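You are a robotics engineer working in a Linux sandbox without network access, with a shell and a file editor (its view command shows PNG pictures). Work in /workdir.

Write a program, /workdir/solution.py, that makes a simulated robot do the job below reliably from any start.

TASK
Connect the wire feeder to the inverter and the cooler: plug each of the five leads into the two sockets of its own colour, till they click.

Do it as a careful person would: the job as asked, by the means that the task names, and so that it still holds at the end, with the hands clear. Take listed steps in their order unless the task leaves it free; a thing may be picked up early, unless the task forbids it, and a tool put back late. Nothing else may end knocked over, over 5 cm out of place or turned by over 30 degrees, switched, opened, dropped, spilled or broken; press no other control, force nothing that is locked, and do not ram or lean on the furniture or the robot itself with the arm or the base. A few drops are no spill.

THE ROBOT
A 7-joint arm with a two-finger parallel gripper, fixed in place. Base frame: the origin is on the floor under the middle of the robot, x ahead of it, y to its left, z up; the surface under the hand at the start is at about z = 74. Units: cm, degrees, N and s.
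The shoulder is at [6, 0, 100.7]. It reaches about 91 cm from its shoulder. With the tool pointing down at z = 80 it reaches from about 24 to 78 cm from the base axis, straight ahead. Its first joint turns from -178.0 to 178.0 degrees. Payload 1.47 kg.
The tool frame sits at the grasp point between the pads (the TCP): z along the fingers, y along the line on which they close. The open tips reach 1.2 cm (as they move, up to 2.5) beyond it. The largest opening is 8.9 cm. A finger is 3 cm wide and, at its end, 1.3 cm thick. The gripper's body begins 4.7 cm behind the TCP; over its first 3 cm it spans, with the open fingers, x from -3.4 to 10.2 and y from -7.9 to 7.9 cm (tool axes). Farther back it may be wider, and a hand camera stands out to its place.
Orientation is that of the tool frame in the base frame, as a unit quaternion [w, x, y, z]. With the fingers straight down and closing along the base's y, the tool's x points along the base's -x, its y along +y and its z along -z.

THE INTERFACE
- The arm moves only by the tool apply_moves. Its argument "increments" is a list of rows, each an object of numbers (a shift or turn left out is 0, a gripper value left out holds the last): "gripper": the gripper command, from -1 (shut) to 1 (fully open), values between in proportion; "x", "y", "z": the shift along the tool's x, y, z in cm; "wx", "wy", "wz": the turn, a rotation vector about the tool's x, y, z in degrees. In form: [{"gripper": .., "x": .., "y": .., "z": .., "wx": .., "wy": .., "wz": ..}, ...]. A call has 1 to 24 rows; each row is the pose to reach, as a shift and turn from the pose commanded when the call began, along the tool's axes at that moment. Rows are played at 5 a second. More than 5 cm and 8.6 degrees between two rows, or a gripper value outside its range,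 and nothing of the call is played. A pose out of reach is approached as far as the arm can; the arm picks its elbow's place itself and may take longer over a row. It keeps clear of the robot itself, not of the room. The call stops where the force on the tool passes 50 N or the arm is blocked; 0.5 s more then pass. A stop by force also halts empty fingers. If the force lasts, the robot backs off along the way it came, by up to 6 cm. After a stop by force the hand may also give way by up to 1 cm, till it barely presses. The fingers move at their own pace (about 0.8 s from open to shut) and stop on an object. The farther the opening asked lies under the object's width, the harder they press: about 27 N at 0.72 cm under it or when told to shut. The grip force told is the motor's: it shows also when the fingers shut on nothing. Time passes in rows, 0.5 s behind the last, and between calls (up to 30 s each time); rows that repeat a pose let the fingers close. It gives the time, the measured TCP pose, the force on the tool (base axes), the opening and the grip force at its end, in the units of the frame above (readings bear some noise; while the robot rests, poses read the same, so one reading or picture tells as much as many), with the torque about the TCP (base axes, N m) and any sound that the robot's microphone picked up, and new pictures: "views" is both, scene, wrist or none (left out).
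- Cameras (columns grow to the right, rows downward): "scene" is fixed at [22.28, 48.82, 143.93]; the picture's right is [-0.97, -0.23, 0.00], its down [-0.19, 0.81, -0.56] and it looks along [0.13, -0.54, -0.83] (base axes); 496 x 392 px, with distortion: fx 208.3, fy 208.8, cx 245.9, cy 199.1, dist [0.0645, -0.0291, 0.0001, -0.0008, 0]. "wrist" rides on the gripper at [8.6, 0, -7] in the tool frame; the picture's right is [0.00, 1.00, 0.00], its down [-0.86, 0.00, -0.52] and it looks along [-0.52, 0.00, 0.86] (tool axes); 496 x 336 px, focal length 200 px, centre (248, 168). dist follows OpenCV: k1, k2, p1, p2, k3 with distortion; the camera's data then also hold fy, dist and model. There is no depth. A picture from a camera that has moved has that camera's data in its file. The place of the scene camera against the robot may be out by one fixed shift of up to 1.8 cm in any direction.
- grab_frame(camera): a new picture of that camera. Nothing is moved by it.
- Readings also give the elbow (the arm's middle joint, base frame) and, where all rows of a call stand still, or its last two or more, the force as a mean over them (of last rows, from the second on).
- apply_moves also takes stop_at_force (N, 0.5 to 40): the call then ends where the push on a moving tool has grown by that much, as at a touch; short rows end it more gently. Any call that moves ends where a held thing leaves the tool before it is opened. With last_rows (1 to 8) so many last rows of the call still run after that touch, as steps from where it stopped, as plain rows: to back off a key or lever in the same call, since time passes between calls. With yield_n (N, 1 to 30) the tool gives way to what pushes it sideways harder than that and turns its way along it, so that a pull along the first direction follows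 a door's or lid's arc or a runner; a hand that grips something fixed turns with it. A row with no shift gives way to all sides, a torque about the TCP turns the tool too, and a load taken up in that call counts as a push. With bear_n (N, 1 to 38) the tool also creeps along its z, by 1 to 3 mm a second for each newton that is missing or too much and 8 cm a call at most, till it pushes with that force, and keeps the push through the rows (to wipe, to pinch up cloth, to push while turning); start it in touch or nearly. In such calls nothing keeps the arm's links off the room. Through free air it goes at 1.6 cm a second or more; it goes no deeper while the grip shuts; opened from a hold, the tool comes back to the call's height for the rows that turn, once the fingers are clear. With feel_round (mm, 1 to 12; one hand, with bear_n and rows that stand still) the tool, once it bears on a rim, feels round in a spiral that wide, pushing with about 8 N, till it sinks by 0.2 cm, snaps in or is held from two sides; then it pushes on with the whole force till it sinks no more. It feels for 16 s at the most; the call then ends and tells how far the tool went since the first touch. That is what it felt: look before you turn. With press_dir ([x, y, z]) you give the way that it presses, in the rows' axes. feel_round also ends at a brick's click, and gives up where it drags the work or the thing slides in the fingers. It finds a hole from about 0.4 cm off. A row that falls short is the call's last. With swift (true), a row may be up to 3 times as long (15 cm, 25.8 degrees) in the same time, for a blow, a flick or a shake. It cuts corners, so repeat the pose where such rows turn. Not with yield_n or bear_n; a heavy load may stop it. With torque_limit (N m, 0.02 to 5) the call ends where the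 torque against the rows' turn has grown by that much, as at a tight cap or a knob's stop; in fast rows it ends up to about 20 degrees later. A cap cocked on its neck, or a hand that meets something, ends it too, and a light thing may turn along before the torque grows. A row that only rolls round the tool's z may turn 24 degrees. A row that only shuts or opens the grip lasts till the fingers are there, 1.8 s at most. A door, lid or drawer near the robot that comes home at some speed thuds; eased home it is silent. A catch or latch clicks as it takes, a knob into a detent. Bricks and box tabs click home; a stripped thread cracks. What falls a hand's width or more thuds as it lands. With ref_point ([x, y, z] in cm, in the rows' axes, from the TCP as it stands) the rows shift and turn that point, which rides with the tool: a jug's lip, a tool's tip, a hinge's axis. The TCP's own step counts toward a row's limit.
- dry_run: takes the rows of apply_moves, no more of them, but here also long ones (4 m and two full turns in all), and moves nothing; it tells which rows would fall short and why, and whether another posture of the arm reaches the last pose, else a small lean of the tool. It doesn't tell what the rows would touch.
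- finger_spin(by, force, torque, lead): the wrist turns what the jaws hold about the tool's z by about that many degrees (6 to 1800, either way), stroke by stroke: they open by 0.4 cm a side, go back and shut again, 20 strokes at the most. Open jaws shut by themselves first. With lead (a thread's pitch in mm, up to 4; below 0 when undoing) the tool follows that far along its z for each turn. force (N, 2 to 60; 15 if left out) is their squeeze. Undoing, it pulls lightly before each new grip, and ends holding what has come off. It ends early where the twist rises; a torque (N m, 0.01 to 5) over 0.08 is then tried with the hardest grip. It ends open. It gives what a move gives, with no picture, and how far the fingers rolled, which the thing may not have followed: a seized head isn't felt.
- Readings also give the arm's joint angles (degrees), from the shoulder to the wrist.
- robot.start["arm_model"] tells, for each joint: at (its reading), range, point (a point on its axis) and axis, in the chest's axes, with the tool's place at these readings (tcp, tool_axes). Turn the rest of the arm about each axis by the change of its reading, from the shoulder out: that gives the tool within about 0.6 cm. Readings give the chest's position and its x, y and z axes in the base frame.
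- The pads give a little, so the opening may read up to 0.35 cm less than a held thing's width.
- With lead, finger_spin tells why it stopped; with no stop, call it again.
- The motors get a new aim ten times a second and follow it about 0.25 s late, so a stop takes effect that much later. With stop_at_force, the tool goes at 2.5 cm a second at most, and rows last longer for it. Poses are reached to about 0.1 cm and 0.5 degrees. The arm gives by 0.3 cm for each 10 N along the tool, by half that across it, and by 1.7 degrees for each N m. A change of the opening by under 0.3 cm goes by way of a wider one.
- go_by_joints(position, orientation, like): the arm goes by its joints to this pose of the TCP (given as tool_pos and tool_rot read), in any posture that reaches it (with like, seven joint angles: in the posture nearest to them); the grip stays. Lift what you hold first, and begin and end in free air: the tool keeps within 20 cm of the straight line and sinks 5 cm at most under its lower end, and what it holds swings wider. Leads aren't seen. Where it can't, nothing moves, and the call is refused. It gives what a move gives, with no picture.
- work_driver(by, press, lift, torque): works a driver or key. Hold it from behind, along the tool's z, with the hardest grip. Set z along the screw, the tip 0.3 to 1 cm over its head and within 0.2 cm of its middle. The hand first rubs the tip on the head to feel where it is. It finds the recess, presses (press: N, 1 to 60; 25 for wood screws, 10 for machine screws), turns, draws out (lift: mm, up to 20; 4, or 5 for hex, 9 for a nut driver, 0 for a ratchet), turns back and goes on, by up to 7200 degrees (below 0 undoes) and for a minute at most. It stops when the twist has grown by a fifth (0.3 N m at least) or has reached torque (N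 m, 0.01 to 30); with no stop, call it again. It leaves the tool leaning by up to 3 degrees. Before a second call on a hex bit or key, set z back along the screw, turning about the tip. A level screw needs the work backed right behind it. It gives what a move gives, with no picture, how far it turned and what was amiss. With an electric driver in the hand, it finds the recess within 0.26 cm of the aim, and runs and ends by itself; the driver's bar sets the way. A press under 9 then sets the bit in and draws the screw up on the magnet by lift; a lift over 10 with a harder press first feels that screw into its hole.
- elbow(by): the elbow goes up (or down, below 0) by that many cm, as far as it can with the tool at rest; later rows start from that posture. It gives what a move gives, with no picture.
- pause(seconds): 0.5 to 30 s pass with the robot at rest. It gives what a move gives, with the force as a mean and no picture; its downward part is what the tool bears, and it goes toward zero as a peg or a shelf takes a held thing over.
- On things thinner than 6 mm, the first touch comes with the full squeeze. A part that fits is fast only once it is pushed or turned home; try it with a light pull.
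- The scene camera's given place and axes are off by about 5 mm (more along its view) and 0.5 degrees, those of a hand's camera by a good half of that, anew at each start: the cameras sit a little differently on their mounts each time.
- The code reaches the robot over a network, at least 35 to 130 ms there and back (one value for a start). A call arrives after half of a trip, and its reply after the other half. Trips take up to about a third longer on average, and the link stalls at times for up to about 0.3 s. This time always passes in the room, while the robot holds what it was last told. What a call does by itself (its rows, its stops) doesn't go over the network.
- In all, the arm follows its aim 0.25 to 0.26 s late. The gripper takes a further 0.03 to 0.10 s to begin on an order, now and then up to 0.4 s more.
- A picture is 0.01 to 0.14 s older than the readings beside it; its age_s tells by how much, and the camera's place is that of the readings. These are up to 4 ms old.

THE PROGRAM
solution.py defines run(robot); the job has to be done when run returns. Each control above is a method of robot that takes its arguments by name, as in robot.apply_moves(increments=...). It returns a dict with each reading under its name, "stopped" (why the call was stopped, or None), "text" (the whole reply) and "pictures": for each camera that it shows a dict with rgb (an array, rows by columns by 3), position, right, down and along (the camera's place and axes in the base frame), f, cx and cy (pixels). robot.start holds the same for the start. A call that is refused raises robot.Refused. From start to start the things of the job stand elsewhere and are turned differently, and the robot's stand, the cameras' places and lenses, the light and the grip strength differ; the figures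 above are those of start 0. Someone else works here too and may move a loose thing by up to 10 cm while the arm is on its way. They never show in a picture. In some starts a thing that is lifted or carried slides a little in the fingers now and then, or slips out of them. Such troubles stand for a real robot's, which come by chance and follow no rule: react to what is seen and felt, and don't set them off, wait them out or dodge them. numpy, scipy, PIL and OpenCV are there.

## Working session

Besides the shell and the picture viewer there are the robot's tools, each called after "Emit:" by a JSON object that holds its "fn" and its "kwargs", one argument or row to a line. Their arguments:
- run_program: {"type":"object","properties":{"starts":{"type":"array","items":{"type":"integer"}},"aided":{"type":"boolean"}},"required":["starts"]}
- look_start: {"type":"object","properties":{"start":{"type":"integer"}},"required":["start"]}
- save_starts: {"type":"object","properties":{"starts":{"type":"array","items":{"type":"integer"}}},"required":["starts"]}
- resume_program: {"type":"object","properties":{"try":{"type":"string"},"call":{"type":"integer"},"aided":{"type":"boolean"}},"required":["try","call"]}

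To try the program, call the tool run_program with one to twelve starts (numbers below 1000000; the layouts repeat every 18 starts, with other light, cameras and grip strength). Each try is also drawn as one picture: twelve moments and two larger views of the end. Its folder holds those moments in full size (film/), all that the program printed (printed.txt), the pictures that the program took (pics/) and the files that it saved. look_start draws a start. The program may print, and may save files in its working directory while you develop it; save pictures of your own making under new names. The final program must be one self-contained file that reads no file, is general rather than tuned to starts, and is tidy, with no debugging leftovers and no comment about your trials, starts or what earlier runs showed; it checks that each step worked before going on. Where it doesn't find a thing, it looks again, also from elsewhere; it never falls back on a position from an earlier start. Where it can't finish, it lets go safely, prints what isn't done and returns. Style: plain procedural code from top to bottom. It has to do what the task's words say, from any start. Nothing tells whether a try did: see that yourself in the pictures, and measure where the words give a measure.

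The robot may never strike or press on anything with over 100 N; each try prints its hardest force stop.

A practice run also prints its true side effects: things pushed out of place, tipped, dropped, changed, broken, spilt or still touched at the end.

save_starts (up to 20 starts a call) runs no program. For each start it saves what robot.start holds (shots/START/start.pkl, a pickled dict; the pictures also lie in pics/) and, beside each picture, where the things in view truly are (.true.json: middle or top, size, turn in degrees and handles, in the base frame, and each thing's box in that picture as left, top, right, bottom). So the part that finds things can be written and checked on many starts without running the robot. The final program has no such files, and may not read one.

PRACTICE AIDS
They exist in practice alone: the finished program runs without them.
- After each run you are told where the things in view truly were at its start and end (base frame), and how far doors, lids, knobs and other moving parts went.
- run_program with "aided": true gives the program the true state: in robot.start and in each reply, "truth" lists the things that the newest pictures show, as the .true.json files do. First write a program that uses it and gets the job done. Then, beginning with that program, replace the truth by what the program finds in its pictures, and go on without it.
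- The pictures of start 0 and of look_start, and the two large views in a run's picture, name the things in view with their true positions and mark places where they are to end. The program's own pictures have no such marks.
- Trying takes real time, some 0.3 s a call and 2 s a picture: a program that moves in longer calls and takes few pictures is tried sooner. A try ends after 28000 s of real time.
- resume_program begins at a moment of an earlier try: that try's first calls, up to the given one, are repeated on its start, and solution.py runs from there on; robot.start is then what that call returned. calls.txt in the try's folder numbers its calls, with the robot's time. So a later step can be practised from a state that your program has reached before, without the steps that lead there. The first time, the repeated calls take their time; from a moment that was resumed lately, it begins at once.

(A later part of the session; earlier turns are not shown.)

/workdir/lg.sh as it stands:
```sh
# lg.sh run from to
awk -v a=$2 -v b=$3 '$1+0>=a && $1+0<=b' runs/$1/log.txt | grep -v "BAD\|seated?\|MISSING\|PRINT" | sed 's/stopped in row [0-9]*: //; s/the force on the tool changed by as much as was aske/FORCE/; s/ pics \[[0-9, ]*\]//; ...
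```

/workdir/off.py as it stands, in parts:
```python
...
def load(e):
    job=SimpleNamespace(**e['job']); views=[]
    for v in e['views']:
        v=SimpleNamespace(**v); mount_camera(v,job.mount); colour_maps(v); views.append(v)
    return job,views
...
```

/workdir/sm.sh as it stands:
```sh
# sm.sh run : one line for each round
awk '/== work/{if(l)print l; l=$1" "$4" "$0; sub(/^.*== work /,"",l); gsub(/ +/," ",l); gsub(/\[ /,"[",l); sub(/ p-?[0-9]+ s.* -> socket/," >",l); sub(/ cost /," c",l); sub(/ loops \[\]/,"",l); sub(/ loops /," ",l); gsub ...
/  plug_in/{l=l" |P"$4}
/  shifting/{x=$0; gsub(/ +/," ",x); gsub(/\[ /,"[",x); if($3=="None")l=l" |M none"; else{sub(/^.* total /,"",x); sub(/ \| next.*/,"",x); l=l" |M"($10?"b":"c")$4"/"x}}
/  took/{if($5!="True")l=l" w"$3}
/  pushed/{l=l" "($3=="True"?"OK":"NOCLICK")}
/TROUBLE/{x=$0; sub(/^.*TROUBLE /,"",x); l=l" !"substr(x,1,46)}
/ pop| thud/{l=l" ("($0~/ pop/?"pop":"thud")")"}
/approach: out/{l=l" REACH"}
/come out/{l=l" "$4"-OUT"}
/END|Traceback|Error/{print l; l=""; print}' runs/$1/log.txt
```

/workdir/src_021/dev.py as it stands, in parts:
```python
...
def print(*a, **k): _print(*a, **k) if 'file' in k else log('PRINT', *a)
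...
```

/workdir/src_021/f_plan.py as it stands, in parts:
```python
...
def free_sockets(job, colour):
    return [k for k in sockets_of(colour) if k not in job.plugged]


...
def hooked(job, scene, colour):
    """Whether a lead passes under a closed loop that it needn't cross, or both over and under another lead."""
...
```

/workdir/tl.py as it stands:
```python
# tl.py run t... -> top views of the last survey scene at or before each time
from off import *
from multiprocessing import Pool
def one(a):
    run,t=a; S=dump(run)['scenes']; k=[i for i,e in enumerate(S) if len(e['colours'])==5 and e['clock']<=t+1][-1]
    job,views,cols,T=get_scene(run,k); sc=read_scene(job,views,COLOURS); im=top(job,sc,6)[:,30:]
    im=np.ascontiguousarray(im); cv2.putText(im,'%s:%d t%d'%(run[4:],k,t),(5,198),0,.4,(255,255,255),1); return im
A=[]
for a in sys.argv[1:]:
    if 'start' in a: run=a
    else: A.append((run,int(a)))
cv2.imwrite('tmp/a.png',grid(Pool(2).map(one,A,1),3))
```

```bash
cd /workdir; for s in 127 145 163 181 199 217 39 50 52 53; do echo "== $s $(sh sm.sh 021_start$s | wc -l)"; sh sm.sh 021_start$s | grep "HOIST\|DRAW\|!\|pop\|thud\|REACH\|NOCLICK"; done; for s in 97 45; do echo "== $s"; sh sm.sh 021_start$s; done; cat tmp/cache.log
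```

```text
== 127 18
856 red HOIST |Mc5.1/16.3 to [32.5 15.2 1.1] y-48 w0.69
== 145 19
915 red HOIST |Mc5.1/15.6 to [32. 14.7 1.1] y-45 w0.69
== 163 20
741 black [-17.1 22.8 1.1] y15 > 0 c8.4  |P1.5 NOCLICK !it doesn't click
1124 red HOIST |Mc5.2/15.3 to [32.6 14.1 1.1] y-44 w0.69
== 181 18
861 red HOIST |Mc5.1/16.4 to [32.4 14.9 1.1] y-48 w0.67
== 199 20
281 blue [18. 8.1 0.8] y-15 > 6 c0.0  |P0.0 !it slipped out of the fingers
914 red HOIST |Mc5.1/16.2 to [32.5 15.2 1.1] y-48 w0.67
1367 red [27.5 10.2 0.8] y-42 > 7 c0.0  |P0.0 !it slipped out of the fingers
== 217 17
815 red HOIST |Mc5.1/16.7 to [32.4 14.6 1.1] y-48 w0.68
== 39 17
41 green HOIST |Mc5.4/16.0 to [7.6 14.8 0.9] y92 w0.48 !it slipped out of the fingers
487 blue [25.4 14.1 0.9] y-61 > 8 c1.0  |P1.0 !it slipped out of the fingers
== 50 18
== 52 19
246 black HOIST |Mc5.1/12.8 to [-17.8 11.9 -1.8] y24 w0.83
== 53 18
== 97
47 green HOIST |Mc4.6/16.3 to [-10.3 14.2 1.2] y-49 w0.6
164 blue [25.9 6.7 0.8] y8 > 6 c0.0  |P0.0 OK
241 blue [20.2 10. 0.9] y-49 > 8 c0.2  |P0.0 OK
324 red [1.4 6. 1.3] y0 > 9 c4.9  |P0.1 OK
406 red [14.6 9.3 0.8] y50 > 7 c0.0  |P0.0 OK
474 yellow [-27.1 12.5 0.9] y-14 > 4 c3.9 [black, green]  |Mb1.3/4.2 to [-13.6 21.5 0.9] y0
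581 green [-10.4 12.7 0.8] y-43 > 2 c12.0 [black]  |M none !the hand can't get at it
613 green [-10.4 12.7 0.8] y-43 > 2 c12.0 [black]  |M none !the hand can't get at it
641 green [-10.4 12.7 0.8] y-43 > 2 c12.0 [black]  |M none !the hand can't get at it
673 green [-10.4 12.7 0.9] y-43 > 2 c12.0 [black, yellow] TRAP |M none !the hand can't get at it
704 green [-10.4 12.7 0.8] y-43 > 2 c12.0 [black]  |M none !the hand can't get at it
739 green [-10.4 12.6 0.8] y-43 > 2 c12.0 [black]  |M none !the hand can't get at it
773 green [-14.1 17.2 0.9] y127 > 5 c8.9 [black, yellow]  |Mb6.0/10.1 to [-9.6 21.7 0.8] y102 !no grip: the fingers stopped 1.3 cm short and 
835 green [-10.4 12.7 0.8] y-43 > 2 c12.0 [black]  |M none !the hand can't get at it
864 green [-10.4 12.7 0.8] y-43 > 2 c12.0 [black]  |M none !the hand can't get at it
897 green [-10.4 12.7 0.8] y-43 > 2 c12.0 [black]  |M none !the hand can't get at it
933 green [-10.4 12.7 0.8] y-43 > 2 c12.0 [black]  |M none !the hand can't get at it
966 green [-10.4 12.7 0.9] y-43 > 2 c12.0 [black]  |M none !the hand can't get at it
1002 green [-10.4 12.7 0.9] y-43 > 2 c12.0 [black]  |M none !the hand can't get at it
1040 green [-10.4 12.7 0.9] y-43 > 2 c12.0 [black]  |M none !the hand can't get at it
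1075 green [-10.4 12.7 0.8] y-43 > 2 c12.0 [black]  |M none !the hand can't get at it
1110 green [-10.4 12.7 0.8] y-43 > 2 c12.0 [black]  |M none !the hand can't get at it
1146 green [-14. 17.1 0.9] y127 > 2 c12.0 [black]  |Mb11.9/17.2 to [-6.5 17.1 0.8] y102 w1.07 !it slipped out of the fingers
1207 green [-10.3 13.4 0.8] y-41 > 5 c12.0 [black]  |Mb4.0/4.8 to [-7.3 10.4 0.8] y-16
1292 black [-19. 6.1 1.1] y-33 > 0 c0.0  |P0.0 OK
1390 black [-16.1 9.8 1.1] y-49 > 3 c0.8  |P1.6 OK
1497 green [-4.3 12.8 1.1] y-41 > 2 c2.5 [yellow]  |Mb0.9/1.5 to [-1.3 12.9 0.8] y-16
1584 green [-6. 12.1 0.8] y13 > 5 c6.5 [yellow]  |Mb0.0/0.9 to [-0. 7.6 0.8] y0
1652 yellow [-29.3 17.6 0.9] y9 > 1 c0.1  |P0.1 OK
1735 yellow [-11.3 18.9 0.9] y-80 > 4 c4.4  |P1.2 OK
1822 green [-1.3 8.1 0.9] y-4 > 2 c19.8  |Mc4.1/6.8 to [4.7 17.1 0.9] y-3 w0.65
1890 green [2.4 17.2 0.8] y8 > 2 c12.0  |Mc7.6/9.7 to [-2.1 17.3 0.8] y8 w0.6
1956 green [-1.8 17.2 0.8] y6 > 2 c0.9  |P0.9 OK
2033 green [-5.4 11.5 1.1] y-51 > 5 c6.5  |P5.7 OK
2124.0 END plugged [0, 1, 2, 3, 4, 5, 6, 7, 8, 9]
== 45
37 black HOIST |Mc6.1/20.6 to [-1.9 11.1 1.3] y-38 w0.72
165 black [-11.2 7.8 1.1] y-3 > 0 c0.0 [yellow]  |Mb0.0/2.6 to [-2.2 12.3 1.1] y-8
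267 red [-3. 6.6 0.9] y48 > 7 c12.4 [black, blue, green, yellow]  |Mb1.4/3.6 to [3. 14.1 0.8] y23
350 yellow [-21.2 13.5 0.9] y-14 > 1 c0.0  |P0.0 OK
432 yellow [-12. 13.5 1. ] y-60 > 4 c1.2  |P1.4 OK
518 black [-1.9 12.4 1.1] y-25 > 0 c7.4  |P0.0 OK
611 green [19.4 15.4 1.1] y-24 > 2 c12.3 [black, blue, red]  |Mb4.9/6.8 to [22.4 21.4 0.8] y0
690 blue [25.1 11.8 0.8] y10 > 6 c0.0  |P0.0 OK
768 blue [21.6 9.6 0.9] y-50 > 8 c0.0  |P0.0 OK
834 black [-9.2 18.4 1.2] y-81 > 3 c12.0 TRAP |Mc4.7/10.4 to [-13.8 12.4 1.2] y-60 w0.72
909 red HOIST |Mc4.9/13.6 to [7.7 20.8 1.1] y-68 w0.72
1058 black [-14.1 15.4 1.2] y-67 > 3 c12.0  |Mc4.1/8.9 to [-20.3 21.5 1.2] y-89 w0.71
1147 black [-15.1 19.2 1.2] y-80 > 3 c12.0 TRAP |Mc4.1/8.4 to [-16.8 23.7 1.1] y-96 w0.72
1222 black [-16.7 23.5 1.2] y-95 > 3 c1.2  |P0.8 OK
1308 green [17.3 21.4 1.1] y24 > 2 c12.0  |Mb6.1/7.8 to [21.9 17.2 0.8] y-0
1374 green [21.4 17.4 1. ] y1 > 2 c12.0  |Mc3.7/5.6 to [25.9 18.9 1. ] y1 w0.69
1434 green [25.5 18.7 1. ] y4 > 2 c12.0  |Mc3.8/5.9 to [18. 21.7 1.1] y5 w0.71
1498 green [18.3 21.8 1. ] y5 > 2 c12.0  |Mb7.1/9.1 to [25.8 24.8 0.8] y0
1582 green [25.3 24.3 0.9] y2 > 2 c12.0  |Mb6.2/7.5 to [29.8 24.6 0.8] y0
1663 green [29.9 24.3 0.9] y-2 > 2 c10.7  |Mb3.7/5.1 to [29.8 20.1 0.8] y0
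1736 green [30. 20.2 1. ] y-2 > 2 c12.0  |Mb2.9/4.2 to [29.9 15.7 0.8] y0
1797 green HOIST |Mc4.4/17.2 to [-2.3 10.8 1.3] y72 w0.6
1927 green [-2.3 16.7 0.9] y95 > 2 c8.3  |P6.7 OK
2005 green [-10.6 4.5 1. ] y-16 > 5 c12.0 TRAP |Mc11.1/19.2 to [-1.6 13.5 1. ] y-55 !no grip: the fingers stopped 0.1 cm short and 
2069 green [-10.2 4.4 1. ] y-20 > 5 c12.0 TRAP |Mc12.7/29.4 to [-2.7 14.8 1. ] y-61 w0.58
2141 green [-1.1 16.6 0.9] y-78 > 5 c2.1  |P1.9 OK
2223 red [7.1 20.2 0.8] y-63 > 9 c19.2  |Mc3.8/11.0 to [8.6 24.8 0.8] y-63 w0.92
2304 red [8.9 24.7 0.8] y-65 > 9 c10.4  |P3.2 OK
2387 red [10.5 12.7 0.9] y61 > 7 c0.4  |P0.1 OK
2459.3 END plugged [0, 1, 2, 3, 4, 5, 6, 7, 8, 9]
```

```bash
cd /workdir && export OMP_NUM_THREADS=1; cat > hk.py <<'E'
from off import *
for f in sorted(glob.glob('tmp/sc/*.pkl')):
    print(f[7:-4], ' '.join('%d:%s'%(t,c) for k,t,job,sc in pickle.load(open(f,'rb')) for c in sc.plugs if len(free_sockets(job,c))==2 and hooked(job,sc,c)))
E
python hk.py; sh lg.sh 021_start199 281 345 | grep -v err; sh lg.sh 021_start39 41 130| grep -v err;  sh lg.sh 021_start39 487 560| grep -v err; python tl.py 021_start97 47 164 581 1207 021_start45 37 165 834 909 1308 1498 1736 2005 021_start39 41 021_start52 246 400
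```

```text
016_start3 39:green 39:blue 121:green 121:blue 476:green 476:blue 554:blue
016_start4 
016_start5 
017_start12 
017_start13 
017_start15 
017_start18 
017_start29 
018_start21 49:green 49:blue 134:green 134:blue 234:green 234:blue 693:blue
018_start27 
018_start32 
018_start34 
018_start43 46:green 46:red 148:green 148:red 784:green 867:green 963:green 1030:green 1105:green
018_start61 50:green 50:red 160:green 160:red 262:green 262:red 359:green 359:red 801:red 878:red 962:red
018_start79 40:green 40:red 154:green 154:red 246:green 246:red 345:green 345:red
 281.1 scene 6 plugged []
 281.1 == work blue [18. 8.1 0.8] y-15 p0 s0.79 f0.91 n19 -> socket 6 cost 0.0 loops [] 
 297.2 scene 7 plugged []
 297.2 plug_in cost 0.0 wind 1 open 2.8 body 1 roll 0.0 at [17.6 9.5 3. ] back 0.6
 318.9 took 1.66 firm True lean 21 short -0.01
 322.4 . the held thing left the tool; the commanded pose is [17.7 9.5 9.6] F [0.2, 0.3, 0.4] w 0.0
 332.0 !! TROUBLE it slipped out of the fingers
 342.7 scene 8 plugged []
 342.7 == work blue [17.6 7.8 0.9] y-14 p1 s0.88 f0.91 n19 -> socket 6 cost 0.0 loops [] 
 41.3 scene 0 plugged []
 41.3 == work green HOIST
 68.8 scene 1 plugged []
 68.8 shifting cost 5.4 wind 1 open 2.0 body 0 roll None at [19.5 31.6 2.9] back 13.0 total 16.0 to [ 7.6 14.8 0.9] y92 | next ['18c', '18c', '19c', '
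 94.8 took 0.48 firm False lean 12 short 0.13
 94.8 lay at [21. 14.8 2.9]
 102.2 . the held thing left the tool; the commanded pose is [19.5 31.4 19.3] F [-1.0, 0.4, -0.4] w 0.02
 110.7 !! TROUBLE it slipped out of the fingers
 124.1 scene 2 plugged []
 124.1 == work yellow [-22.5 14.7 0.9] y4 p-1 s0.97 f0.94 n14 -> socket 4 cost 0.0 loops ['black'] 
 487.8 scene 10 plugged [0, 3, 6]
 487.8 == work blue [25.4 14.1 0.9] y-61 p-1 s0.91 f0.91 n19 -> socket 8 cost 1.0 loops [] 
 510.4 scene 11 plugged [0, 3, 6]
 510.4 plug_in cost 1.0 wind 1 open 3.3 body 1 roll 0.0 at [24.3 14.8 3. ] back 0.6
 531.0 took 1.64 firm True lean 21 short 0.54
 532.4 . the held thing left the tool; the commanded pose is [24.2 15.1 4.4] F [-0.7, -0.4, 0.5] w 0.0
 543.8 !! TROUBLE it slipped out of the fingers
 554.1 scene 12 plugged [0, 3, 6]
 554.1 == work red [-1.9 13.9 0.8] y-7 p0 s1.01 f0.93 n15 -> socket 7 cost 12.0 loops ['blue', 'green', 'yellow'] 
```

View /workdir/tmp/a.png

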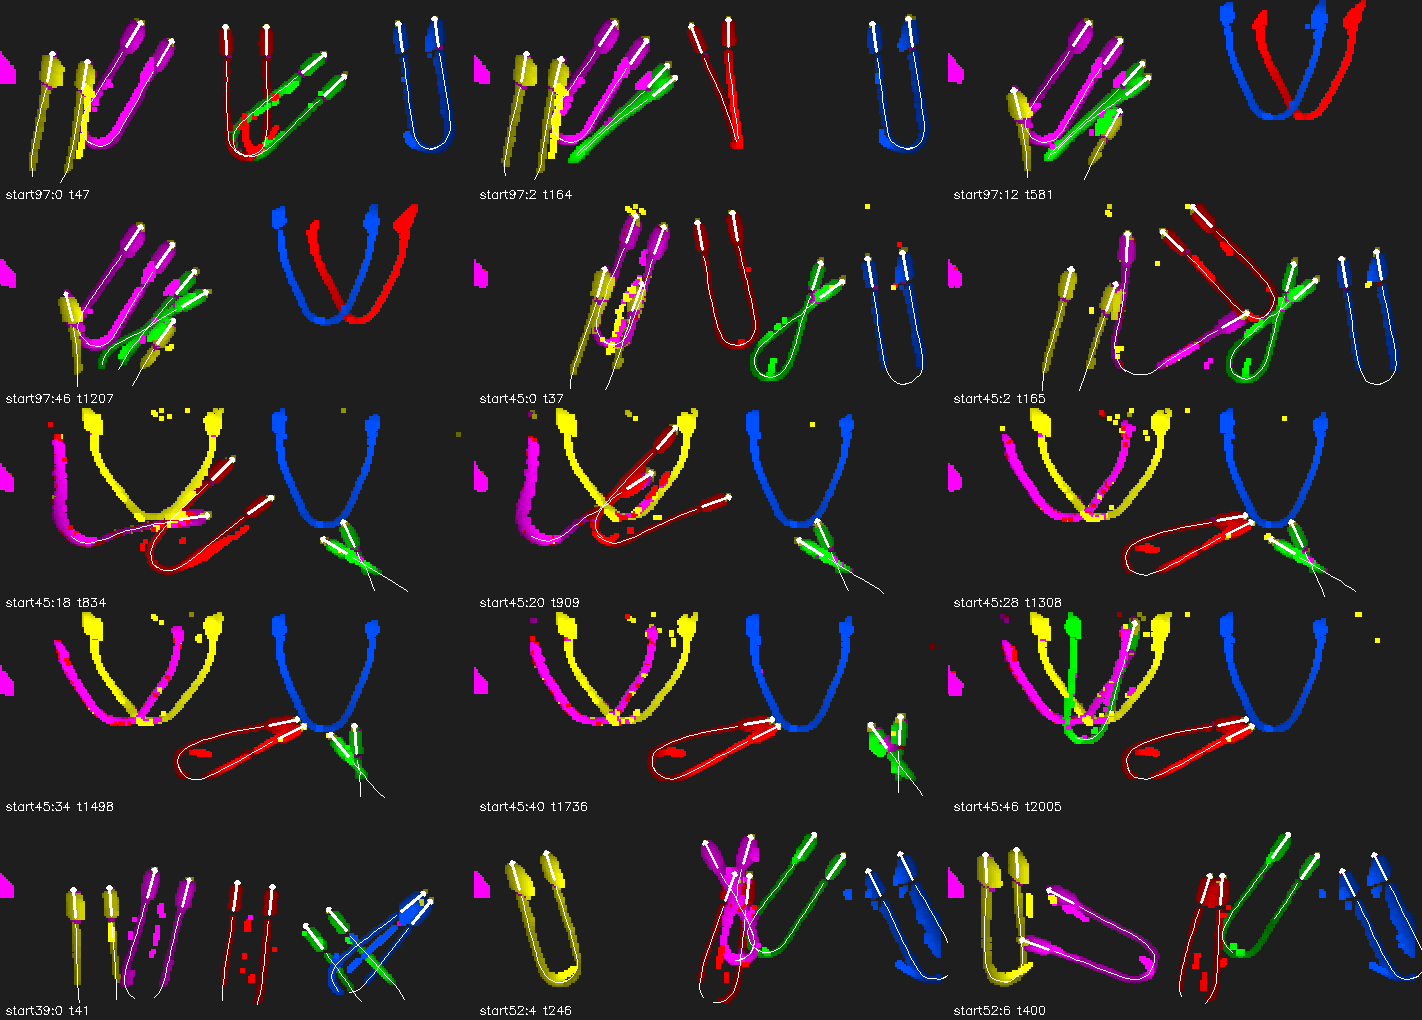

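```bash
cd /workdir && wc -l src/*.py && cat src/f_plan.py
```

```text
  104 src/a_head.py
  179 src/b_arm.py
   61 src/c_pic.py
  127 src/d_sockets.py
   77 src/dev.py
  304 src/e_leads.py
  569 src/f_plan.py
  272 src/g_work.py
   64 src/h_main.py
 1757 total
# ---------------------------------------------------------------- looking over the bench
# The views are given as side, out, height and tilt of the tool.

SURVEY = [(-24, 12, 21, -6), (-9, 21, 21, 8), (9, 11, 22, -8), (25, 20, 21, 5)]
SECOND_LOOK = [(-28, 20, 17, -5), (-16, 11, 17, -8), (0, 22, 17, 0), (15, 19, 17, -10), (29, 12, 17, -8)]
SOCKET_CHECK = [(side, 9, 18, 15) for side in (-27, -16, -3, 11, 24)]


def take_views(job, poses):
    """Labelled pictures from these poses, beginning at the end nearer to the hand."""
    views = []
    if 2 * bench_coords(job, job.place)[0] > poses[0][0] + poses[-1][0]:
        poses = poses[::-1]
    for side, out, height, tilt in poses:
        place = bench_point(job, side, out, height)
        yaw = job.yaw + max(0.0, wrap(azimuth(job, place) - job.yaw))
        views.append(look_from(job, place, tool_axes(yaw, tilt), 1))
    if job.table_end is None:
        measure_table(job, views)
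    for view in views:
        label_view(job, view)
    return views


def close_views(job, point):
    """Pictures of one spot from its left, the robot's side and its right."""
    side, out, _ = bench_coords(job, point)
    side, out = np.clip(side, -25.0, 28.0), np.clip(out, 10.0, 18.0)
    return take_views(job, [(side - 8, out + 1, 14, -4), (side, min(out + 6, 21), 13, 15), (side + 8, out + 1, 14, -4)])


def sockets_of(colour):
    return [k for k, (name, _) in enumerate(SOCKETS) if name == colour]


def free_sockets(job, colour):
    return [k for k in sockets_of(colour) if k not in job.plugged]


def read_scene(job, views, colours):
    """What lies on the bench, and the loose plugs of these colours."""
    hull = carve(job, views, (-50.0, job.table_end + 1.0), (0.0, job.table_depth + 1.0))
    plugs = {colour: find_plugs(job, views, hull, colour, len(free_sockets(job, colour)))
             for colour in colours if free_sockets(job, colour)}
    scene = SimpleNamespace(views=views, matter=hull.points[hull.sure], labels=hull.labels[hull.sure], plugs=plugs)
    for plug in sum(plugs.values(), []):
        plug.obstacles, plug.covers = obstacles(scene, plug), covering(scene, plug)
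    return scene


# ---------------------------------------------------------------- planning grasps
# A cost of 1 is about as bad as a finger's edge brushing a cable, 10 as landing squarely on one.

# The room left between the fingers beside a plug, and how far off its middle they may come down.
FINGER_GAPS = ((1.1, 0.0), (1.1, -0.25), (1.1, 0.25), (0.7, 0.0))


def distance_to_path(points, path):
    """Each point's distance from a line through the path's points."""
    starts, steps = path[:-1], np.diff(path, axis=0)
    offsets = points[:, None] - starts
    share = np.clip((offsets * steps).sum(axis=-1) / np.maximum((steps ** 2).sum(axis=-1), 1e-9), 0, 1)
    return np.linalg.norm(offsets - share[..., None] * steps, axis=-1).min(axis=1)


def outline_mask(view, plug):
    """The pixels that a plug and its own end of the cable cover, with a margin."""
    mask = np.zeros(view.labels.shape, np.uint8)
    along = np.linspace(-HALF_BODY + 0.4, HALF_BODY - 0.4, 9)[:, None]
    cable = np.vstack([plug.centre + (HALF_BODY + PIN_LENGTH) * plug.direction, plug.centre, plug.cable])
    cable = np.concatenate([np.linspace(a, b, 5) for a, b in zip(cable, cable[1:])])
    for points, radius in ((plug.centre + along * plug.direction, PLUG_RADIUS[plug.colour] + 0.35),
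                           (cable, CABLE_RADIUS[plug.colour] + 0.35)):
        for pixel, depth in zip(*project(view, points)):
            if depth > 3.0:
                cv2.circle(mask, tuple(int(v + 1.5) for v in pixel), int(radius * view.focal / depth), 1, -1)
    return mask > 0


def obstacles(scene, plug):
    """The matter that is neither this plug, nor its own end of the cable, nor merely hidden behind them."""
    points, own = scene.matter, scene.labels == label_of(plug.colour)
    along = (points - plug.centre) @ plug.direction
    beside = np.linalg.norm(np.cross(points - plug.centre, plug.direction), axis=1)
    body = (np.abs(along) < HALF_BODY + 0.6) & (beside < PLUG_RADIUS[plug.colour] + np.where(own, 0.6, 0.25))
    ends = (np.abs(along) < HALF_BODY + 1.6) & (beside < 0.8)
    cable = distance_to_path(points, np.vstack([plug.centre, plug.cable])) < np.where(own, 0.95, 0.55)
    sightings = 0
    for view in scene.views:
        index, _ = pixel_index(view, points)
        seen = view.labels.ravel()[index]
        sightings += (seen != HIDDEN) & (~outline_mask(view, plug).ravel()[index] | (~own & (seen == scene.labels)))
    return points[~(body | ends | cable) & (sightings >= 2)]


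def strands(points):
    """Those points that form long runs, as a lead does and a ferrule, a pin or a shadow doesn't."""
    if not len(points):
        return points
    cells = tuple(((points[:, :2] - points[:, :2].min(axis=0)) / 0.6).astype(int).T)
    image = np.zeros(np.max(cells, axis=1) + 1, np.uint8)
    image[cells] = 1
    _, parts, boxes, _ = cv2.connectedComponentsWithStats(image)
    return points[(0.6 * np.hypot(boxes[:, 2], boxes[:, 3]) > 9.5)[parts[cells]]]


def covering(scene, plug):
    """Where other leads lie over a plug or its cable: their matter, and how far behind the plug's middle."""
    path = np.vstack([plug.centre + HALF_BODY * plug.direction, plug.cable])
    marks = np.r_[-HALF_BODY, HALF_BODY + FERRULE_LENGTH + np.arange(len(plug.cable))]
    backs = np.arange(marks[0], marks[-1], 0.2)
    points = np.column_stack([np.interp(backs, marks, column) for column in path.T])
    ways, seen = unit(np.gradient(points, axis=0)), []
    for view in scene.views:
        across = unit(np.cross(ways, view.place - points))[:, None] * np.linspace(-0.6, 0.6, 9)[:, None]
        seen.append(view.labels.ravel()[pixel_index(view, points[:, None] + across)[0]])
    seen, crossings = np.array(seen), []
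    broken = ((seen == label_of(plug.colour)).sum(axis=2) < 5.0 * CABLE_RADIUS[plug.colour]) & (backs > marks[1] + 0.4)
    for colour in set(COLOURS) - {plug.colour}:
        matter = strands(scene.matter[scene.labels == label_of(colour)])
        gaps = np.linalg.norm(points[:, None, :2] - matter[:, :2], axis=2)
        overlaid = broken & ((seen == label_of(colour)).sum(axis=2) >= 3)
        for k in np.flatnonzero((gaps < 0.3).any(axis=1))[::-1]:
            above = matter[gaps[k] < 0.3, 2].mean() - points[k, 2]
            near = np.abs(backs - backs[k]) < max(0.6, above) + 0.5
            covered = overlaid[:, near].any(axis=1)
            in_sight = covered | (seen[:, near] != HIDDEN).all(axis=(1, 2))
            if above > 0.5 if backs[k] < marks[1] + 0.4 else covered.sum() >= max(2, 0.65 * in_sight.sum()):
                crossings.append(SimpleNamespace(colour=colour, matter=matter, back=backs[k], point=points[k], way=ways[k]))
                break
    return crossings


def around(points, centre, within):
    return points[np.linalg.norm(points - centre, axis=1) < within]


def hand_depths(points, place, axes, opening):
    """How deep points lie in the way of the fingers, and of the rest of the hand, as it comes down."""
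    x, y, z = ((points - place) @ axes).T
    from_tip, beside = finger_reach(opening) - z, np.abs(y) - opening / 2.0
    fingers = np.minimum.reduce([1.7 - np.abs(x), 1.5 - beside, from_tip + 0.1])
    knuckles = np.minimum(1.9 - np.abs(x), np.interp(from_tip, (0, 2.5, 4.5, 7), (-3.5, 0, 2.8, 4)) - np.abs(beside))
    camera = np.minimum.reduce([x - 5.0, 10.6 - x, 3.0 - np.abs(y), -5.8 - z])
    return fingers, np.maximum(knuckles, camera)


def clash(points, place, axes, opening):
    """The cost of what is in the hand's way."""
    fingers, rest = hand_depths(points, place, axes, opening)
    return np.clip(fingers / 0.6, 0, 1).sum() / 3.0 + np.clip(rest / 0.6, 0, 1).sum() / 25.0


def hand_is_clear(job, place, axes, opening):
    """Whether the hand keeps off the machines, the seated plugs and the things left of the leads."""
    wide = opening / 2.0 + 1.4
    corners = np.vstack([box_corners((-1.5, 1.5), (-wide, wide), (2.5,)), box_corners((-2, 2), (-7, 7), (-4.7,)),
                         box_corners((-3.4,), (-4.5, 4.5), (-4.7,)), box_corners((-5.5,), (-2, 2), (-8,)),
                         box_corners((10.2,), (-3, 3), (-6.3, -10)), box_corners((-6, 6), (-5, 5), (-25,))])
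    side, out, height = bench_coords(job, place + corners @ axes.T)
    if out.min() < 0.3 or (side + 0.3 * height).min() < -42.5 or height[4:].min() < 1.5:
        return False
    seated = job.sockets[sorted(job.plugged), None] - np.array([[0.5], [1.7], [2.9]]) * job.inward
    return np.max(hand_depths(seated.reshape(-1, 3), place, axes, opening), initial=-9.0) < -1.2


def backed_off(job, place, axes):
    """The place back along the tool at which the fingertips are over all the leads."""
    height = place[..., 2:] - job.origin[2]
    return place - axes[:, 2] * np.maximum(11.0 - height, 5.0) / -axes[2, 2]


def cramp(job, place, axes):
    """The cost of having to fold the arm tightly on the way down to a pose."""
    wrist = backed_off(job, place, axes) - 27.0 * axes[:, 2] - job.shoulder
    return np.maximum(22.5 - np.hypot(wrist[..., 0], wrist[..., 1]), 0.0) ** 2 / 2.0


def grip_pose(job, point, yaw, tilt):
    """The pose at which the pads take a point, as deep in the fingers as the table lets them."""
    axes = tool_axes(yaw, tilt)
    lowest = job.origin[2] + 0.16 + 1.5 * abs(axes[2, 0]) - 2.47 * axes[2, 2]
    depth = np.clip((lowest - point[2]) / -axes[2, 2], 1.6, 2.3)
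    place = point - depth * axes[:, 2]
    place[2] = max(place[2], lowest)
    return place, axes


def twist_left(job, point, yaw, wind):
    """How much further the wrist may turn with the hand at this point and heading."""
    allowed = np.interp(np.linalg.norm((point - job.shoulder)[..., :2], axis=-1), (40.0, 47.0), (0.0, 14.0))
    return wind * (wrap(yaw - job.yaw) + wrap(job.yaw - azimuth(job, point))) + allowed


def wrist_choices(job, point, yaw):
    """For each wind that can serve, by how much the hand must be askew to this heading."""
    left = {wind: twist_left(job, point, yaw, wind) for wind in (1, -1)}
    return [(wind, wind * max(0.0, -angle)) for wind, angle in left.items() if -28.0 < angle < 185.0]


def rate_grasp(job, points, point, yaw, tilt, **grasp):
    """A grasp at this point with its cost, which is endless where the hand has no room."""
    grasp = SimpleNamespace(**grasp)
    grasp.place, grasp.axes = grip_pose(job, point, yaw, tilt)
    grasp.cost += clash(points, grasp.place, grasp.axes, grasp.opening)
    grasp.cost += 2.5 * np.log1p(cramp(job, grasp.place, grasp.axes) / 2.5)
    grasp.cost += 8.0 * sum(np.linalg.norm(grasp.place - failed) < 1.0 for failed in job.failed_grasps)
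    if not hand_is_clear(job, grasp.place, grasp.axes, grasp.opening):
        grasp.cost = np.inf
    return grasp


def by_cost(choices):
    """The possible ones of these choices, the cheapest first."""
    return sorted((choice for choice in choices if choice.cost < np.inf), key=lambda choice: choice.cost)


def plug_grasps(job, plug, backs, leans, facings=(1,)):
    """The best way for each wind to grip a plug, so far behind its middle and leaning so much to it."""
    points, grasps, width = around(plug.obstacles, plug.centre, 16.0), [], 2 * PLUG_RADIUS[plug.colour]
    for facing in facings:
        yaw, pitch = yaw_of(facing * plug.direction), pitch_of(facing * plug.direction)
        for wind, askew in wrist_choices(job, plug.centre, yaw):
            grasps += by_cost(
                rate_grasp(job, points, plug.centre - back * plug.direction + aside * heading(yaw + 90.0),
                           yaw + askew, lean + pitch, plug=plug, wind=wind, width=width, on_body=True,
                           back=back, backward=yaw_of(-plug.direction), opening=width + gap + abs(askew) / 15.0,
                           cost=(0.8 * (back - 0.6) ** 2 + 6 * max(0.0, back - 1.3) + 2 * abs(aside)
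                                 + 2 * (1.1 - gap) + abs(lean - leans[0]) / 15 + abs(askew) / 8))
                for back, lean, (gap, aside) in product(backs, leans, FINGER_GAPS))[:1]
    return grasps


def cable_grasps(job, plug, k):
    """The ways to grip the cable at its k-th point behind a plug, the cheapest first."""
    width, backward = 2 * CABLE_RADIUS[plug.colour], yaw_of(plug.cable[k + 1] - plug.cable[k - 1])
    return by_cost(
        rate_grasp(job, plug.obstacles, plug.cable[k], yaw + askew, tilt, plug=plug, wind=wind, width=width,
                   on_body=False, back=HALF_BODY + FERRULE_LENGTH + k, backward=backward,
                   opening=width + 1.3 + abs(askew) / 15.0,
                   cost=3.0 + 0.1 * k + abs(askew) / 4 + tilt / 12 + abs(wrap(yaw - job.yaw)) / 90)
        for yaw, tilt in product((backward, backward + 180.0), (0.0, 12.0))
        for wind, askew in wrist_choices(job, plug.cable[k], yaw))


def holding(grasp, place, axes):
    """Where the plug is in the tool's frame once the fingers have shut at this pose."""
    centre, direction = (grasp.plug.centre - place) @ axes, grasp.plug.direction @ axes
    if grasp.on_body:
        centre[1] = direction[1] = 0.0
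    direction = unit(direction)
    return SimpleNamespace(centre=centre, direction=direction, tip=centre + (HALF_BODY + PIN_LENGTH) * direction,
                           lean=np.degrees(np.arctan2(direction[2], -direction[0])))


def socket_pose(job, held, socket, depth, roll, pitch=0.0):
    """The tool's pose with the held plug's pin so deep in a socket (below 0: before it)."""
    axes = turn(roll * job.inward) @ tool_axes(job.yaw, held.lean + pitch)
    return job.sockets[socket] + depth * job.inward - axes @ held.tip, axes


def socket_roll(job, socket, wind):
    """The roll about the plug that keeps the last joint in range at a socket, and its cost."""
    twist = wind * wrap(job.yaw - azimuth(job, job.sockets[socket]))
    roll = np.clip(0.8 * (6.0 - twist), 0.0, 22.0)
    return wind * roll, roll / 10 + max(0.0, -16.0 - twist) / 3 if twist > -29.0 else np.inf


def plugging_grasps(job, plug, socket):
    """The grasps with which a plug can go into a socket, the cheapest first."""
    grasps = plug_grasps(job, plug, (0.25, 0.6, 1.0, 1.35, 1.7), (TILT, TILT + 8))
    for grasp in grasps:
        grasp.roll, cost = socket_roll(job, socket, grasp.wind)
        grasp.cost += cost + max(abs(wrap(yaw_of(plug.direction) - job.yaw)) - 120.0, 0.0) / 15
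    return by_cost(grasps)


# ---------------------------------------------------------------- keeping clear of the loops
# A lead with both plugs in hangs over the table as a loop. A plug left under it is hard to get
# at, and one lifted up through it to a socket outside would tie the two leads together.
< truncated lines 292-337 >
...ntres)
    fine = (side > -37.0) & (side < job.table_end - 3.0) & (out > 6.5) & (out < 25.0)
    for socket in partner_sockets(job, plug):
        fine &= np.linalg.norm(centres - job.sockets[socket], axis=1) < 31.0
    return fine


def awkwardness(job, task, centre, yaw):
    """The cost of taking a plug to its socket from this place and heading."""
    near = around(task.plug.obstacles, centre, 9.0)
    place, axes = grip_pose(job, centre - heading(yaw), yaw, TILT)
    wrist = min(np.interp(twist_left(job, centre, yaw, wind), (-180, -32, -25, 0, 120, 240), (22, 9, 5, 0, 0, 8))
                + min(socket_roll(job, task.socket, wind)[1], 25.0) for wind in (1, -1))
    return (wrist + cramp(job, place, axes) + clash(near, place, axes, 5.0) / 2
            + clash(near, *grip_pose(job, centre + heading(yaw), yaw, 0.0), 0.0) / 2)


def tether(job, grasp, socket, centres):
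    """For a plug whose partner is in this socket: how it turns when laid at these places, and their costs.

    It points away from the bend in its lead, and springs back unless it lies some way to one side.
    """
    plug, bend = grasp.plug, job.sockets[socket] - 20.0 * job.inward
    turns = np.clip(wrap(yaw_of(centres - bend) - yaw_of(plug.centre - bend)), -70.0, 70.0)
    side, out, _ = bench_coords(job, centres)
    aside = np.abs(side - SOCKETS[socket][1])
    lacking = np.maximum(np.interp(out, (4, 8, 17, 22, 26), (17, 15, 14, 10, 8)) - aside, aside - 23.0)
    grips = np.vstack([centres + swung(grasp.place - plug.centre, turns), grasp.place])
    to_socket = job.sockets[socket] - HALF_BODY * job.inward - grips
    needed = np.linalg.norm(to_socket, axis=1) + np.abs(wrap(yaw_of(to_socket) - grasp.backward - np.r_[turns, 0])) / 19
    taut = needed[:-1] > max(LEAD_LENGTH - 2.5 - grasp.back, needed[-1])
    return turns, (lacking > 0) * (6.0 + 0.6 * lacking) + 40.0 * taut


def still_caught(grasp, cover, centres, turns):
    """The cost of a plug being still under a lead after it has been drawn to these places."""
    plug = grasp.plug
    path = np.vstack([np.outer(np.arange(-2.0, 4.0), plug.direction),
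                      plug.cable[:max(int(cover.back), int(grasp.back), 1)] - plug.centre])
    gaps = cKDTree(cover.matter[:, :2]).query((centres[:, None] + swung(path, turns))[..., :2])[0]
    return (gaps.min(axis=1) < 2.0) * (12.0 + 0.8 * np.maximum(3.5 - (centres - cover.point) @ cover.way, 0.0))


def best_move(job, task, grasp, lift):
    """Where best to lift a plug to with this grasp, or to draw it along the table: a list of one move or none."""
    plug, cover = grasp.plug, trap(job, task)
    sides, outs, most_turns = np.mgrid[-18:19:1.5, -18:19:1.5, 25:131:105].reshape(3, -1)
    shifts = bench_point(job, sides, outs, 0.0) - job.origin
    lengths, centres = np.linalg.norm(shifts, axis=1), plug.centre + shifts
    costs = np.abs(lengths - 3.0) / 5 + 40.0 * (~in_bounds(job, plug, centres) | (lengths < 2.0))
    costs += sum(4.0 * (np.linalg.norm(centres - spot, axis=1) < 4.0) for spot in job.tried_spots[plug.colour])
    spare = 6.0 + twist_left(job, grasp.place + shifts, yaw_of(grasp.axes[:, 1]) - 90.0, grasp.wind)
    if lift:
        centres[:, 2] = job.origin[2] + PLUG_RADIUS[plug.colour]
        turns = np.clip(wrap(job.yaw - yaw_of(plug.direction)), -most_turns, most_turns)
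        turns = grasp.wind * np.maximum(grasp.wind * turns, -spare)
        costs += 16.0 * bool(cover)
    else:
        turns = np.zeros(len(shifts))
        costs += np.maximum(-shifts @ heading(grasp.backward), 0.0) * (0.5 + grasp.back / 10) + 40.0 * (lengths > 14.0)
    # Part of a large turn springs back when the plug is let go.
    yaws = yaw_of(plug.direction) + turns - 0.3 * (turns - np.clip(turns, -25.0, 25.0))
    costs += np.maximum(np.abs(turns) - 25.0, 0.0) / 25
    for socket in partner_sockets(job, plug):
        turns, tethered = tether(job, grasp, socket, centres)
        yaws, costs = yaw_of(plug.direction) + turns, costs + tethered
    hindered = hindrance(job, closed_loops(job) + task.loops, task.socket, centres, heading(yaws))
    if cover and not lift:
        hindered = np.maximum(hindered, still_caught(grasp, cover, centres, turns))
    costs += hindered + np.abs(wrap(yaws - job.yaw)) / 30 + 40.0 * (spare + grasp.wind * turns < -0.1)
    held, best = holding(grasp, grasp.place, grasp.axes), SimpleNamespace(cost=np.inf)
    for k in np.argsort(costs)[:600]:
        if grasp.cost + costs[k] >= best.cost or costs[k] >= 40.0:
            break
        axes = turn(turns[k] * UP) @ grasp.axes
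        place = centres[k] - axes @ held.centre
        if hand_is_clear(job, place, axes, grasp.opening):
            passed = [(place, axes)] if lift else [
                (grasp.place + part * (place - grasp.place) + 1.2 * UP, turn(part * turns[k] * UP) @ grasp.axes)
                for part in (0.25, 0.5, 0.75, 1.0)]
            cost = (grasp.cost + costs[k] + awkwardness(job, task, centres[k], yaws[k]) + cramp(job, place, axes)
                    + max(clash(plug.obstacles, *pose, grasp.opening) for pose in passed) / 2)
            if cost < best.cost:
                best = SimpleNamespace(cost=cost, grasp=grasp, place=place, axes=axes, lift=lift, spot=centres[k])
    return by_cost([best])


def possible_moves(job, task):
    """Ways to move a plug to a better spot, the best first."""
    grasps = plug_grasps(job, task.plug, (-1.0, -0.4, 0.2, 0.8, 1.35), (0.0, -14.0, TILT), (1, -1))
    ways = [(grasp, True) for grasp in grasps]
    ways += [(grasp, False) for k in range(1, len(task.plug.cable) - 2) for grasp in cable_grasps(job, task.plug, k)[:1]]
    ways += [(grasp, False) for grasp in grasps if trap(job, task)]
    return by_cost(move for grasp, lift in ways if grasp.cost < 20.0 for move in best_move(job, task, grasp, lift))


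# ---------------------------------------------------------------- freeing a lead that is hooked into another
# Hoisted by its middle, a lead slides out from under whatever lies on it. To lie flat again, it
# has to be drawn back by its hanging length while it is lowered.

HANG = 19.0


def hooked(job, scene, colour):
    """Whether a lead passes under a closed loop that it needn't cross, or both over and under another lead."""
    def crossings(lower, upper, behind):
        return [cover.point for plug in scene.plugs.get(lower, []) for cover in plug.covers
                if cover.colour == upper and cover.back > behind]

    sockets = sockets_of(colour)
    apart = [other for other in closed_loops(job) if sockets_of(other)[0] > sockets[1] or sockets_of(other)[1] < sockets[0]]
    return (any(crossings(colour, other, 6.5) for other in apart)
            or any(np.linalg.norm(under - over) > 3.0 for other in COLOURS
                   for under, over in product(crossings(colour, other, 5.0), crossings(other, colour, 5.0))))


def best_hoist(job, scene, tasks, grasp):
    """Where best to lay a whole lead that is hoisted with this grasp: a list of one move or none."""
    plugs, colour = [task.plug for task in tasks], grasp.plug.colour
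    sides, outs, yaws = np.mgrid[-33:job.table_end - 2:3, job.table_depth - 4:12:-3, -120:121:20].reshape(3, -1)
    places, ahead = bench_point(job, sides, outs, 2.9), np.mean([plug.centre for plug in plugs], axis=0) - grasp.place
    turns = wrap(job.yaw + yaws - yaw_of(ahead))
    twist = twist_left(job, places, yaw_of(grasp.axes[:, 1]) - 90.0, grasp.wind) + grasp.wind * turns
    costs = np.abs(yaws) / 40 + np.abs(turns) / 90 + 40.0 * ((twist < 0.0) | (twist > 170.0) | (np.abs(turns) > 150.0))
    side, out, _ = bench_coords(job, places + HANG * heading(job.yaw + yaws))
    costs += 40.0 * (out < 10.5) + np.maximum(np.abs(side) + 10.0 - job.table_end, 0.0)
    others = cKDTree(np.vstack([scene.matter[scene.labels != label_of(colour)], job.sockets])[:, :2])
    loops = [other for other in COLOURS if job.plugged.intersection(sockets_of(other))]
    for task in tasks:
        paths = places[:, None] + swung(np.vstack([task.plug.centre, task.plug.cable]) - grasp.place, turns)
        centres, crowding = paths[:, 0], np.clip(1.5 - others.query(paths[..., :2])[0] / 2.0, 0, 1)
        costs += (40.0 * ~in_bounds(job, task.plug, centres) + 3.0 * crowding[:, 0] + 0.4 * crowding.sum(axis=1)
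                  + 5.0 * (bench_coords(job, paths)[1].max(axis=1) > job.table_depth)
                  + hindrance(job, loops, task.socket, centres, heading(job.yaw + yaws)) / 2
                  + np.linalg.norm(centres - job.sockets[task.socket], axis=1) / 10)
    best = SimpleNamespace(cost=np.inf)
    for k in np.argsort(costs)[:100]:
        spin = turn(turns[k] * UP)
        axes = spin @ grasp.axes
        if costs[k] < 40.0 and hand_is_clear(job, places[k], axes, grasp.opening):
            cost = (grasp.cost + costs[k] + cramp(job, places[k], axes) + 0.4 * (LEAD_LENGTH / 2 - grasp.back)
                    + sum(awkwardness(job, task, places[k] + spin @ (task.plug.centre - grasp.place), job.yaw + yaws[k])
                          for task in tasks) / 4)
            if cost < best.cost:
                best = SimpleNamespace(cost=cost, grasp=grasp, place=places[k], axes=axes, lift=True, spot=places[k],
                                       ahead=heading(job.yaw + yaws[k]))
    return by_cost([best])


def possible_hoists(job, scene, colour):
    """Ways to hoist a lead and lay it on free ground, the best first."""
    grasps = by_cost(grasp for plug in scene.plugs[colour] for k in range(10, len(plug.cable) - 1)
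                     for wind in (1, -1) for grasp in [g for g in cable_grasps(job, plug, k) if g.wind == wind][:1])
    tasks = pair_up(job, scene, colour)
    return by_cost(move for grasp in grasps if grasp.cost < 12.0 for move in best_hoist(job, scene, tasks, grasp))


def tangled_lead(job, scene):
    """The colour of a lead with both plugs loose that is hooked or won't come along, and can be hoisted; or None."""
    for colour, plugs in scene.plugs.items():
        if (plugs and len(free_sockets(job, colour)) == 2 and job.hoists[colour] < 3
                and (job.snags[colour] or job.put_off[colour] >= 3 or hooked(job, scene, colour))
                and possible_hoists(job, scene, colour)):
            return colour
    return None


# ---------------------------------------------------------------- choosing what to do next

def trailing_cost(job, socket, partner, partner_socket):
    """The cost of where a lead's other plug is dragged to, or pushed, when the first goes into this socket."""
    hand, (side, out, _) = np.sign(partner_socket - socket), bench_coords(job, partner.centre)
    if hand * (side - SOCKETS[socket][1]) > 11.0:
        aside, out, yaw = 17.0, np.clip(6.0 + 0.55 * out, 9.0, 20.0), 60.0
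    else:
        aside, out, yaw = 7.0, 4.0, 10.0
    centre = bench_point(job, [SOCKETS[socket][1] + hand * aside], out, 1.0)
    return hindrance(job, closed_loops(job), partner_socket, centre, heading(job.yaw - hand * yaw))[0] / 2.0


def pair_up(job, scene, colour):
    """A lead's loose plugs as tasks, each with its socket and the cost of what it does to its partner."""
    plugs, sockets = scene.plugs[colour], free_sockets(job, colour)
    if len(plugs) < 2:
        return [SimpleNamespace(plug=plug, socket=min(sockets, key=lambda k: np.linalg.norm(job.sockets[k] - plug.centre)),
                                cost=6.0 * (len(sockets) - 1), loops=[]) for plug in plugs]
    length = min(12, *(len(plug.cable) for plug in plugs))
    rightward = np.cross(plugs[0].direction + plugs[1].direction, UP)
    plugs, tasks = sorted(plugs, key=lambda plug: plug.cable[length - 1] @ rightward), []
    for this, other in ((0, 1), (1, 0)):
        crossing = (other - this) * (SOCKETS[sockets[this]][1] - bench_coords(job, plugs[other].centre)[0])
        cost = np.clip(6.0 + crossing, 0.0, 12.0) + trailing_cost(job, sockets[this], plugs[other], sockets[other])
        tasks.append(SimpleNamespace(plug=plugs[this], socket=sockets[this], cost=cost, loops=[]))
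    return tasks


def choose_task(job, scene):
    """The next plug to deal with, or None. If its task names loops, it is to be moved out of their way.

    The leads are done in the order that leaves the fewest plugs to be moved, but a loose lead
    that lies on another comes first, so that it isn't locked into that one's loop.
    """
    tasks = [task for colour in scene.plugs for task in pair_up(job, scene, colour)]
    colours = [colour for colour in COLOURS if scene.plugs.get(colour)]
    if not tasks:
        return None
    spots = bench_point(job, *np.mgrid[-36:36:1.5, 7:25:1.5].reshape(2, -1), 1.0)
    cramped = cramp(job, spots - job.inward + 2.0 * UP, tool_axes(job.yaw, TILT))
    for task in tasks:
        plug = task.plug
        task.cost += min([12.0] + [grasp.cost for grasp in plugging_grasps(job, plug, task.socket)
                                   if not trap(job, task)])
        effort = (3.5 + len(job.tried_spots[plug.colour]) + np.linalg.norm(spots - plug.centre, axis=1) / 4
                  + cramped + 30.0 * ~in_bounds(job, plug, spots))
        here, there = ({colour: hindrance(job, [colour], task.socket, centres, directions) for colour in COLOURS}
                       for centres, directions in ((plug.centre[None], plug.direction), (spots, job.inward)))
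        task.staying, task.leaving = {(): 0.0}, {(): np.inf}
        for count in range(1, len(colours)):
            for loops in combinations(sorted(colours), count):
                task.staying[loops] = max(here[colour][0] for colour in loops)
                task.leaving[loops] = (effort + np.max([there[c] for c in closed_loops(job) + list(loops)], axis=0)).min()

    def earlier(order, task):
        return tuple(sorted(order[:order.index(task.plug.colour)]))

    def order_cost(order):
        on_top = {cover.colour for plug in scene.plugs[order[0]] for cover in plug.covers}.intersection(colours)
        begun = len(free_sockets(job, order[0])) == 1
        return (min(task.cost for task in tasks if task.plug.colour == order[0]) / 2.0 + 2.0 * job.setbacks[order[0]]
                + (5.0 if on_top else -10.0 * begun) + 0.3 * COLOURS.index(order[0])
                + sum(min(task.staying[earlier(order, task)], task.leaving[earlier(order, task)]) for task in tasks))

    order = min(permutations(colours), key=order_cost)
    in_the_way = [task for task in tasks if task.plug.colour != order[0] and task.staying[order[:1]] > 3.0
                  and task.leaving[earlier(order, task)] < task.staying[earlier(order, task)]]
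    first = min((task for task in tasks if task.plug.colour == order[0]), key=lambda task: task.cost)
    finishing = first.cost < 8.0 and partner_sockets(job, first.plug)
    for task in by_cost(in_the_way):
        task.loops = list(earlier(order, task))
        if any(move.cost < (6.0 * move.lift if finishing else 22.0) for move in possible_moves(job, task)[:1]):
            return task
    return first
```

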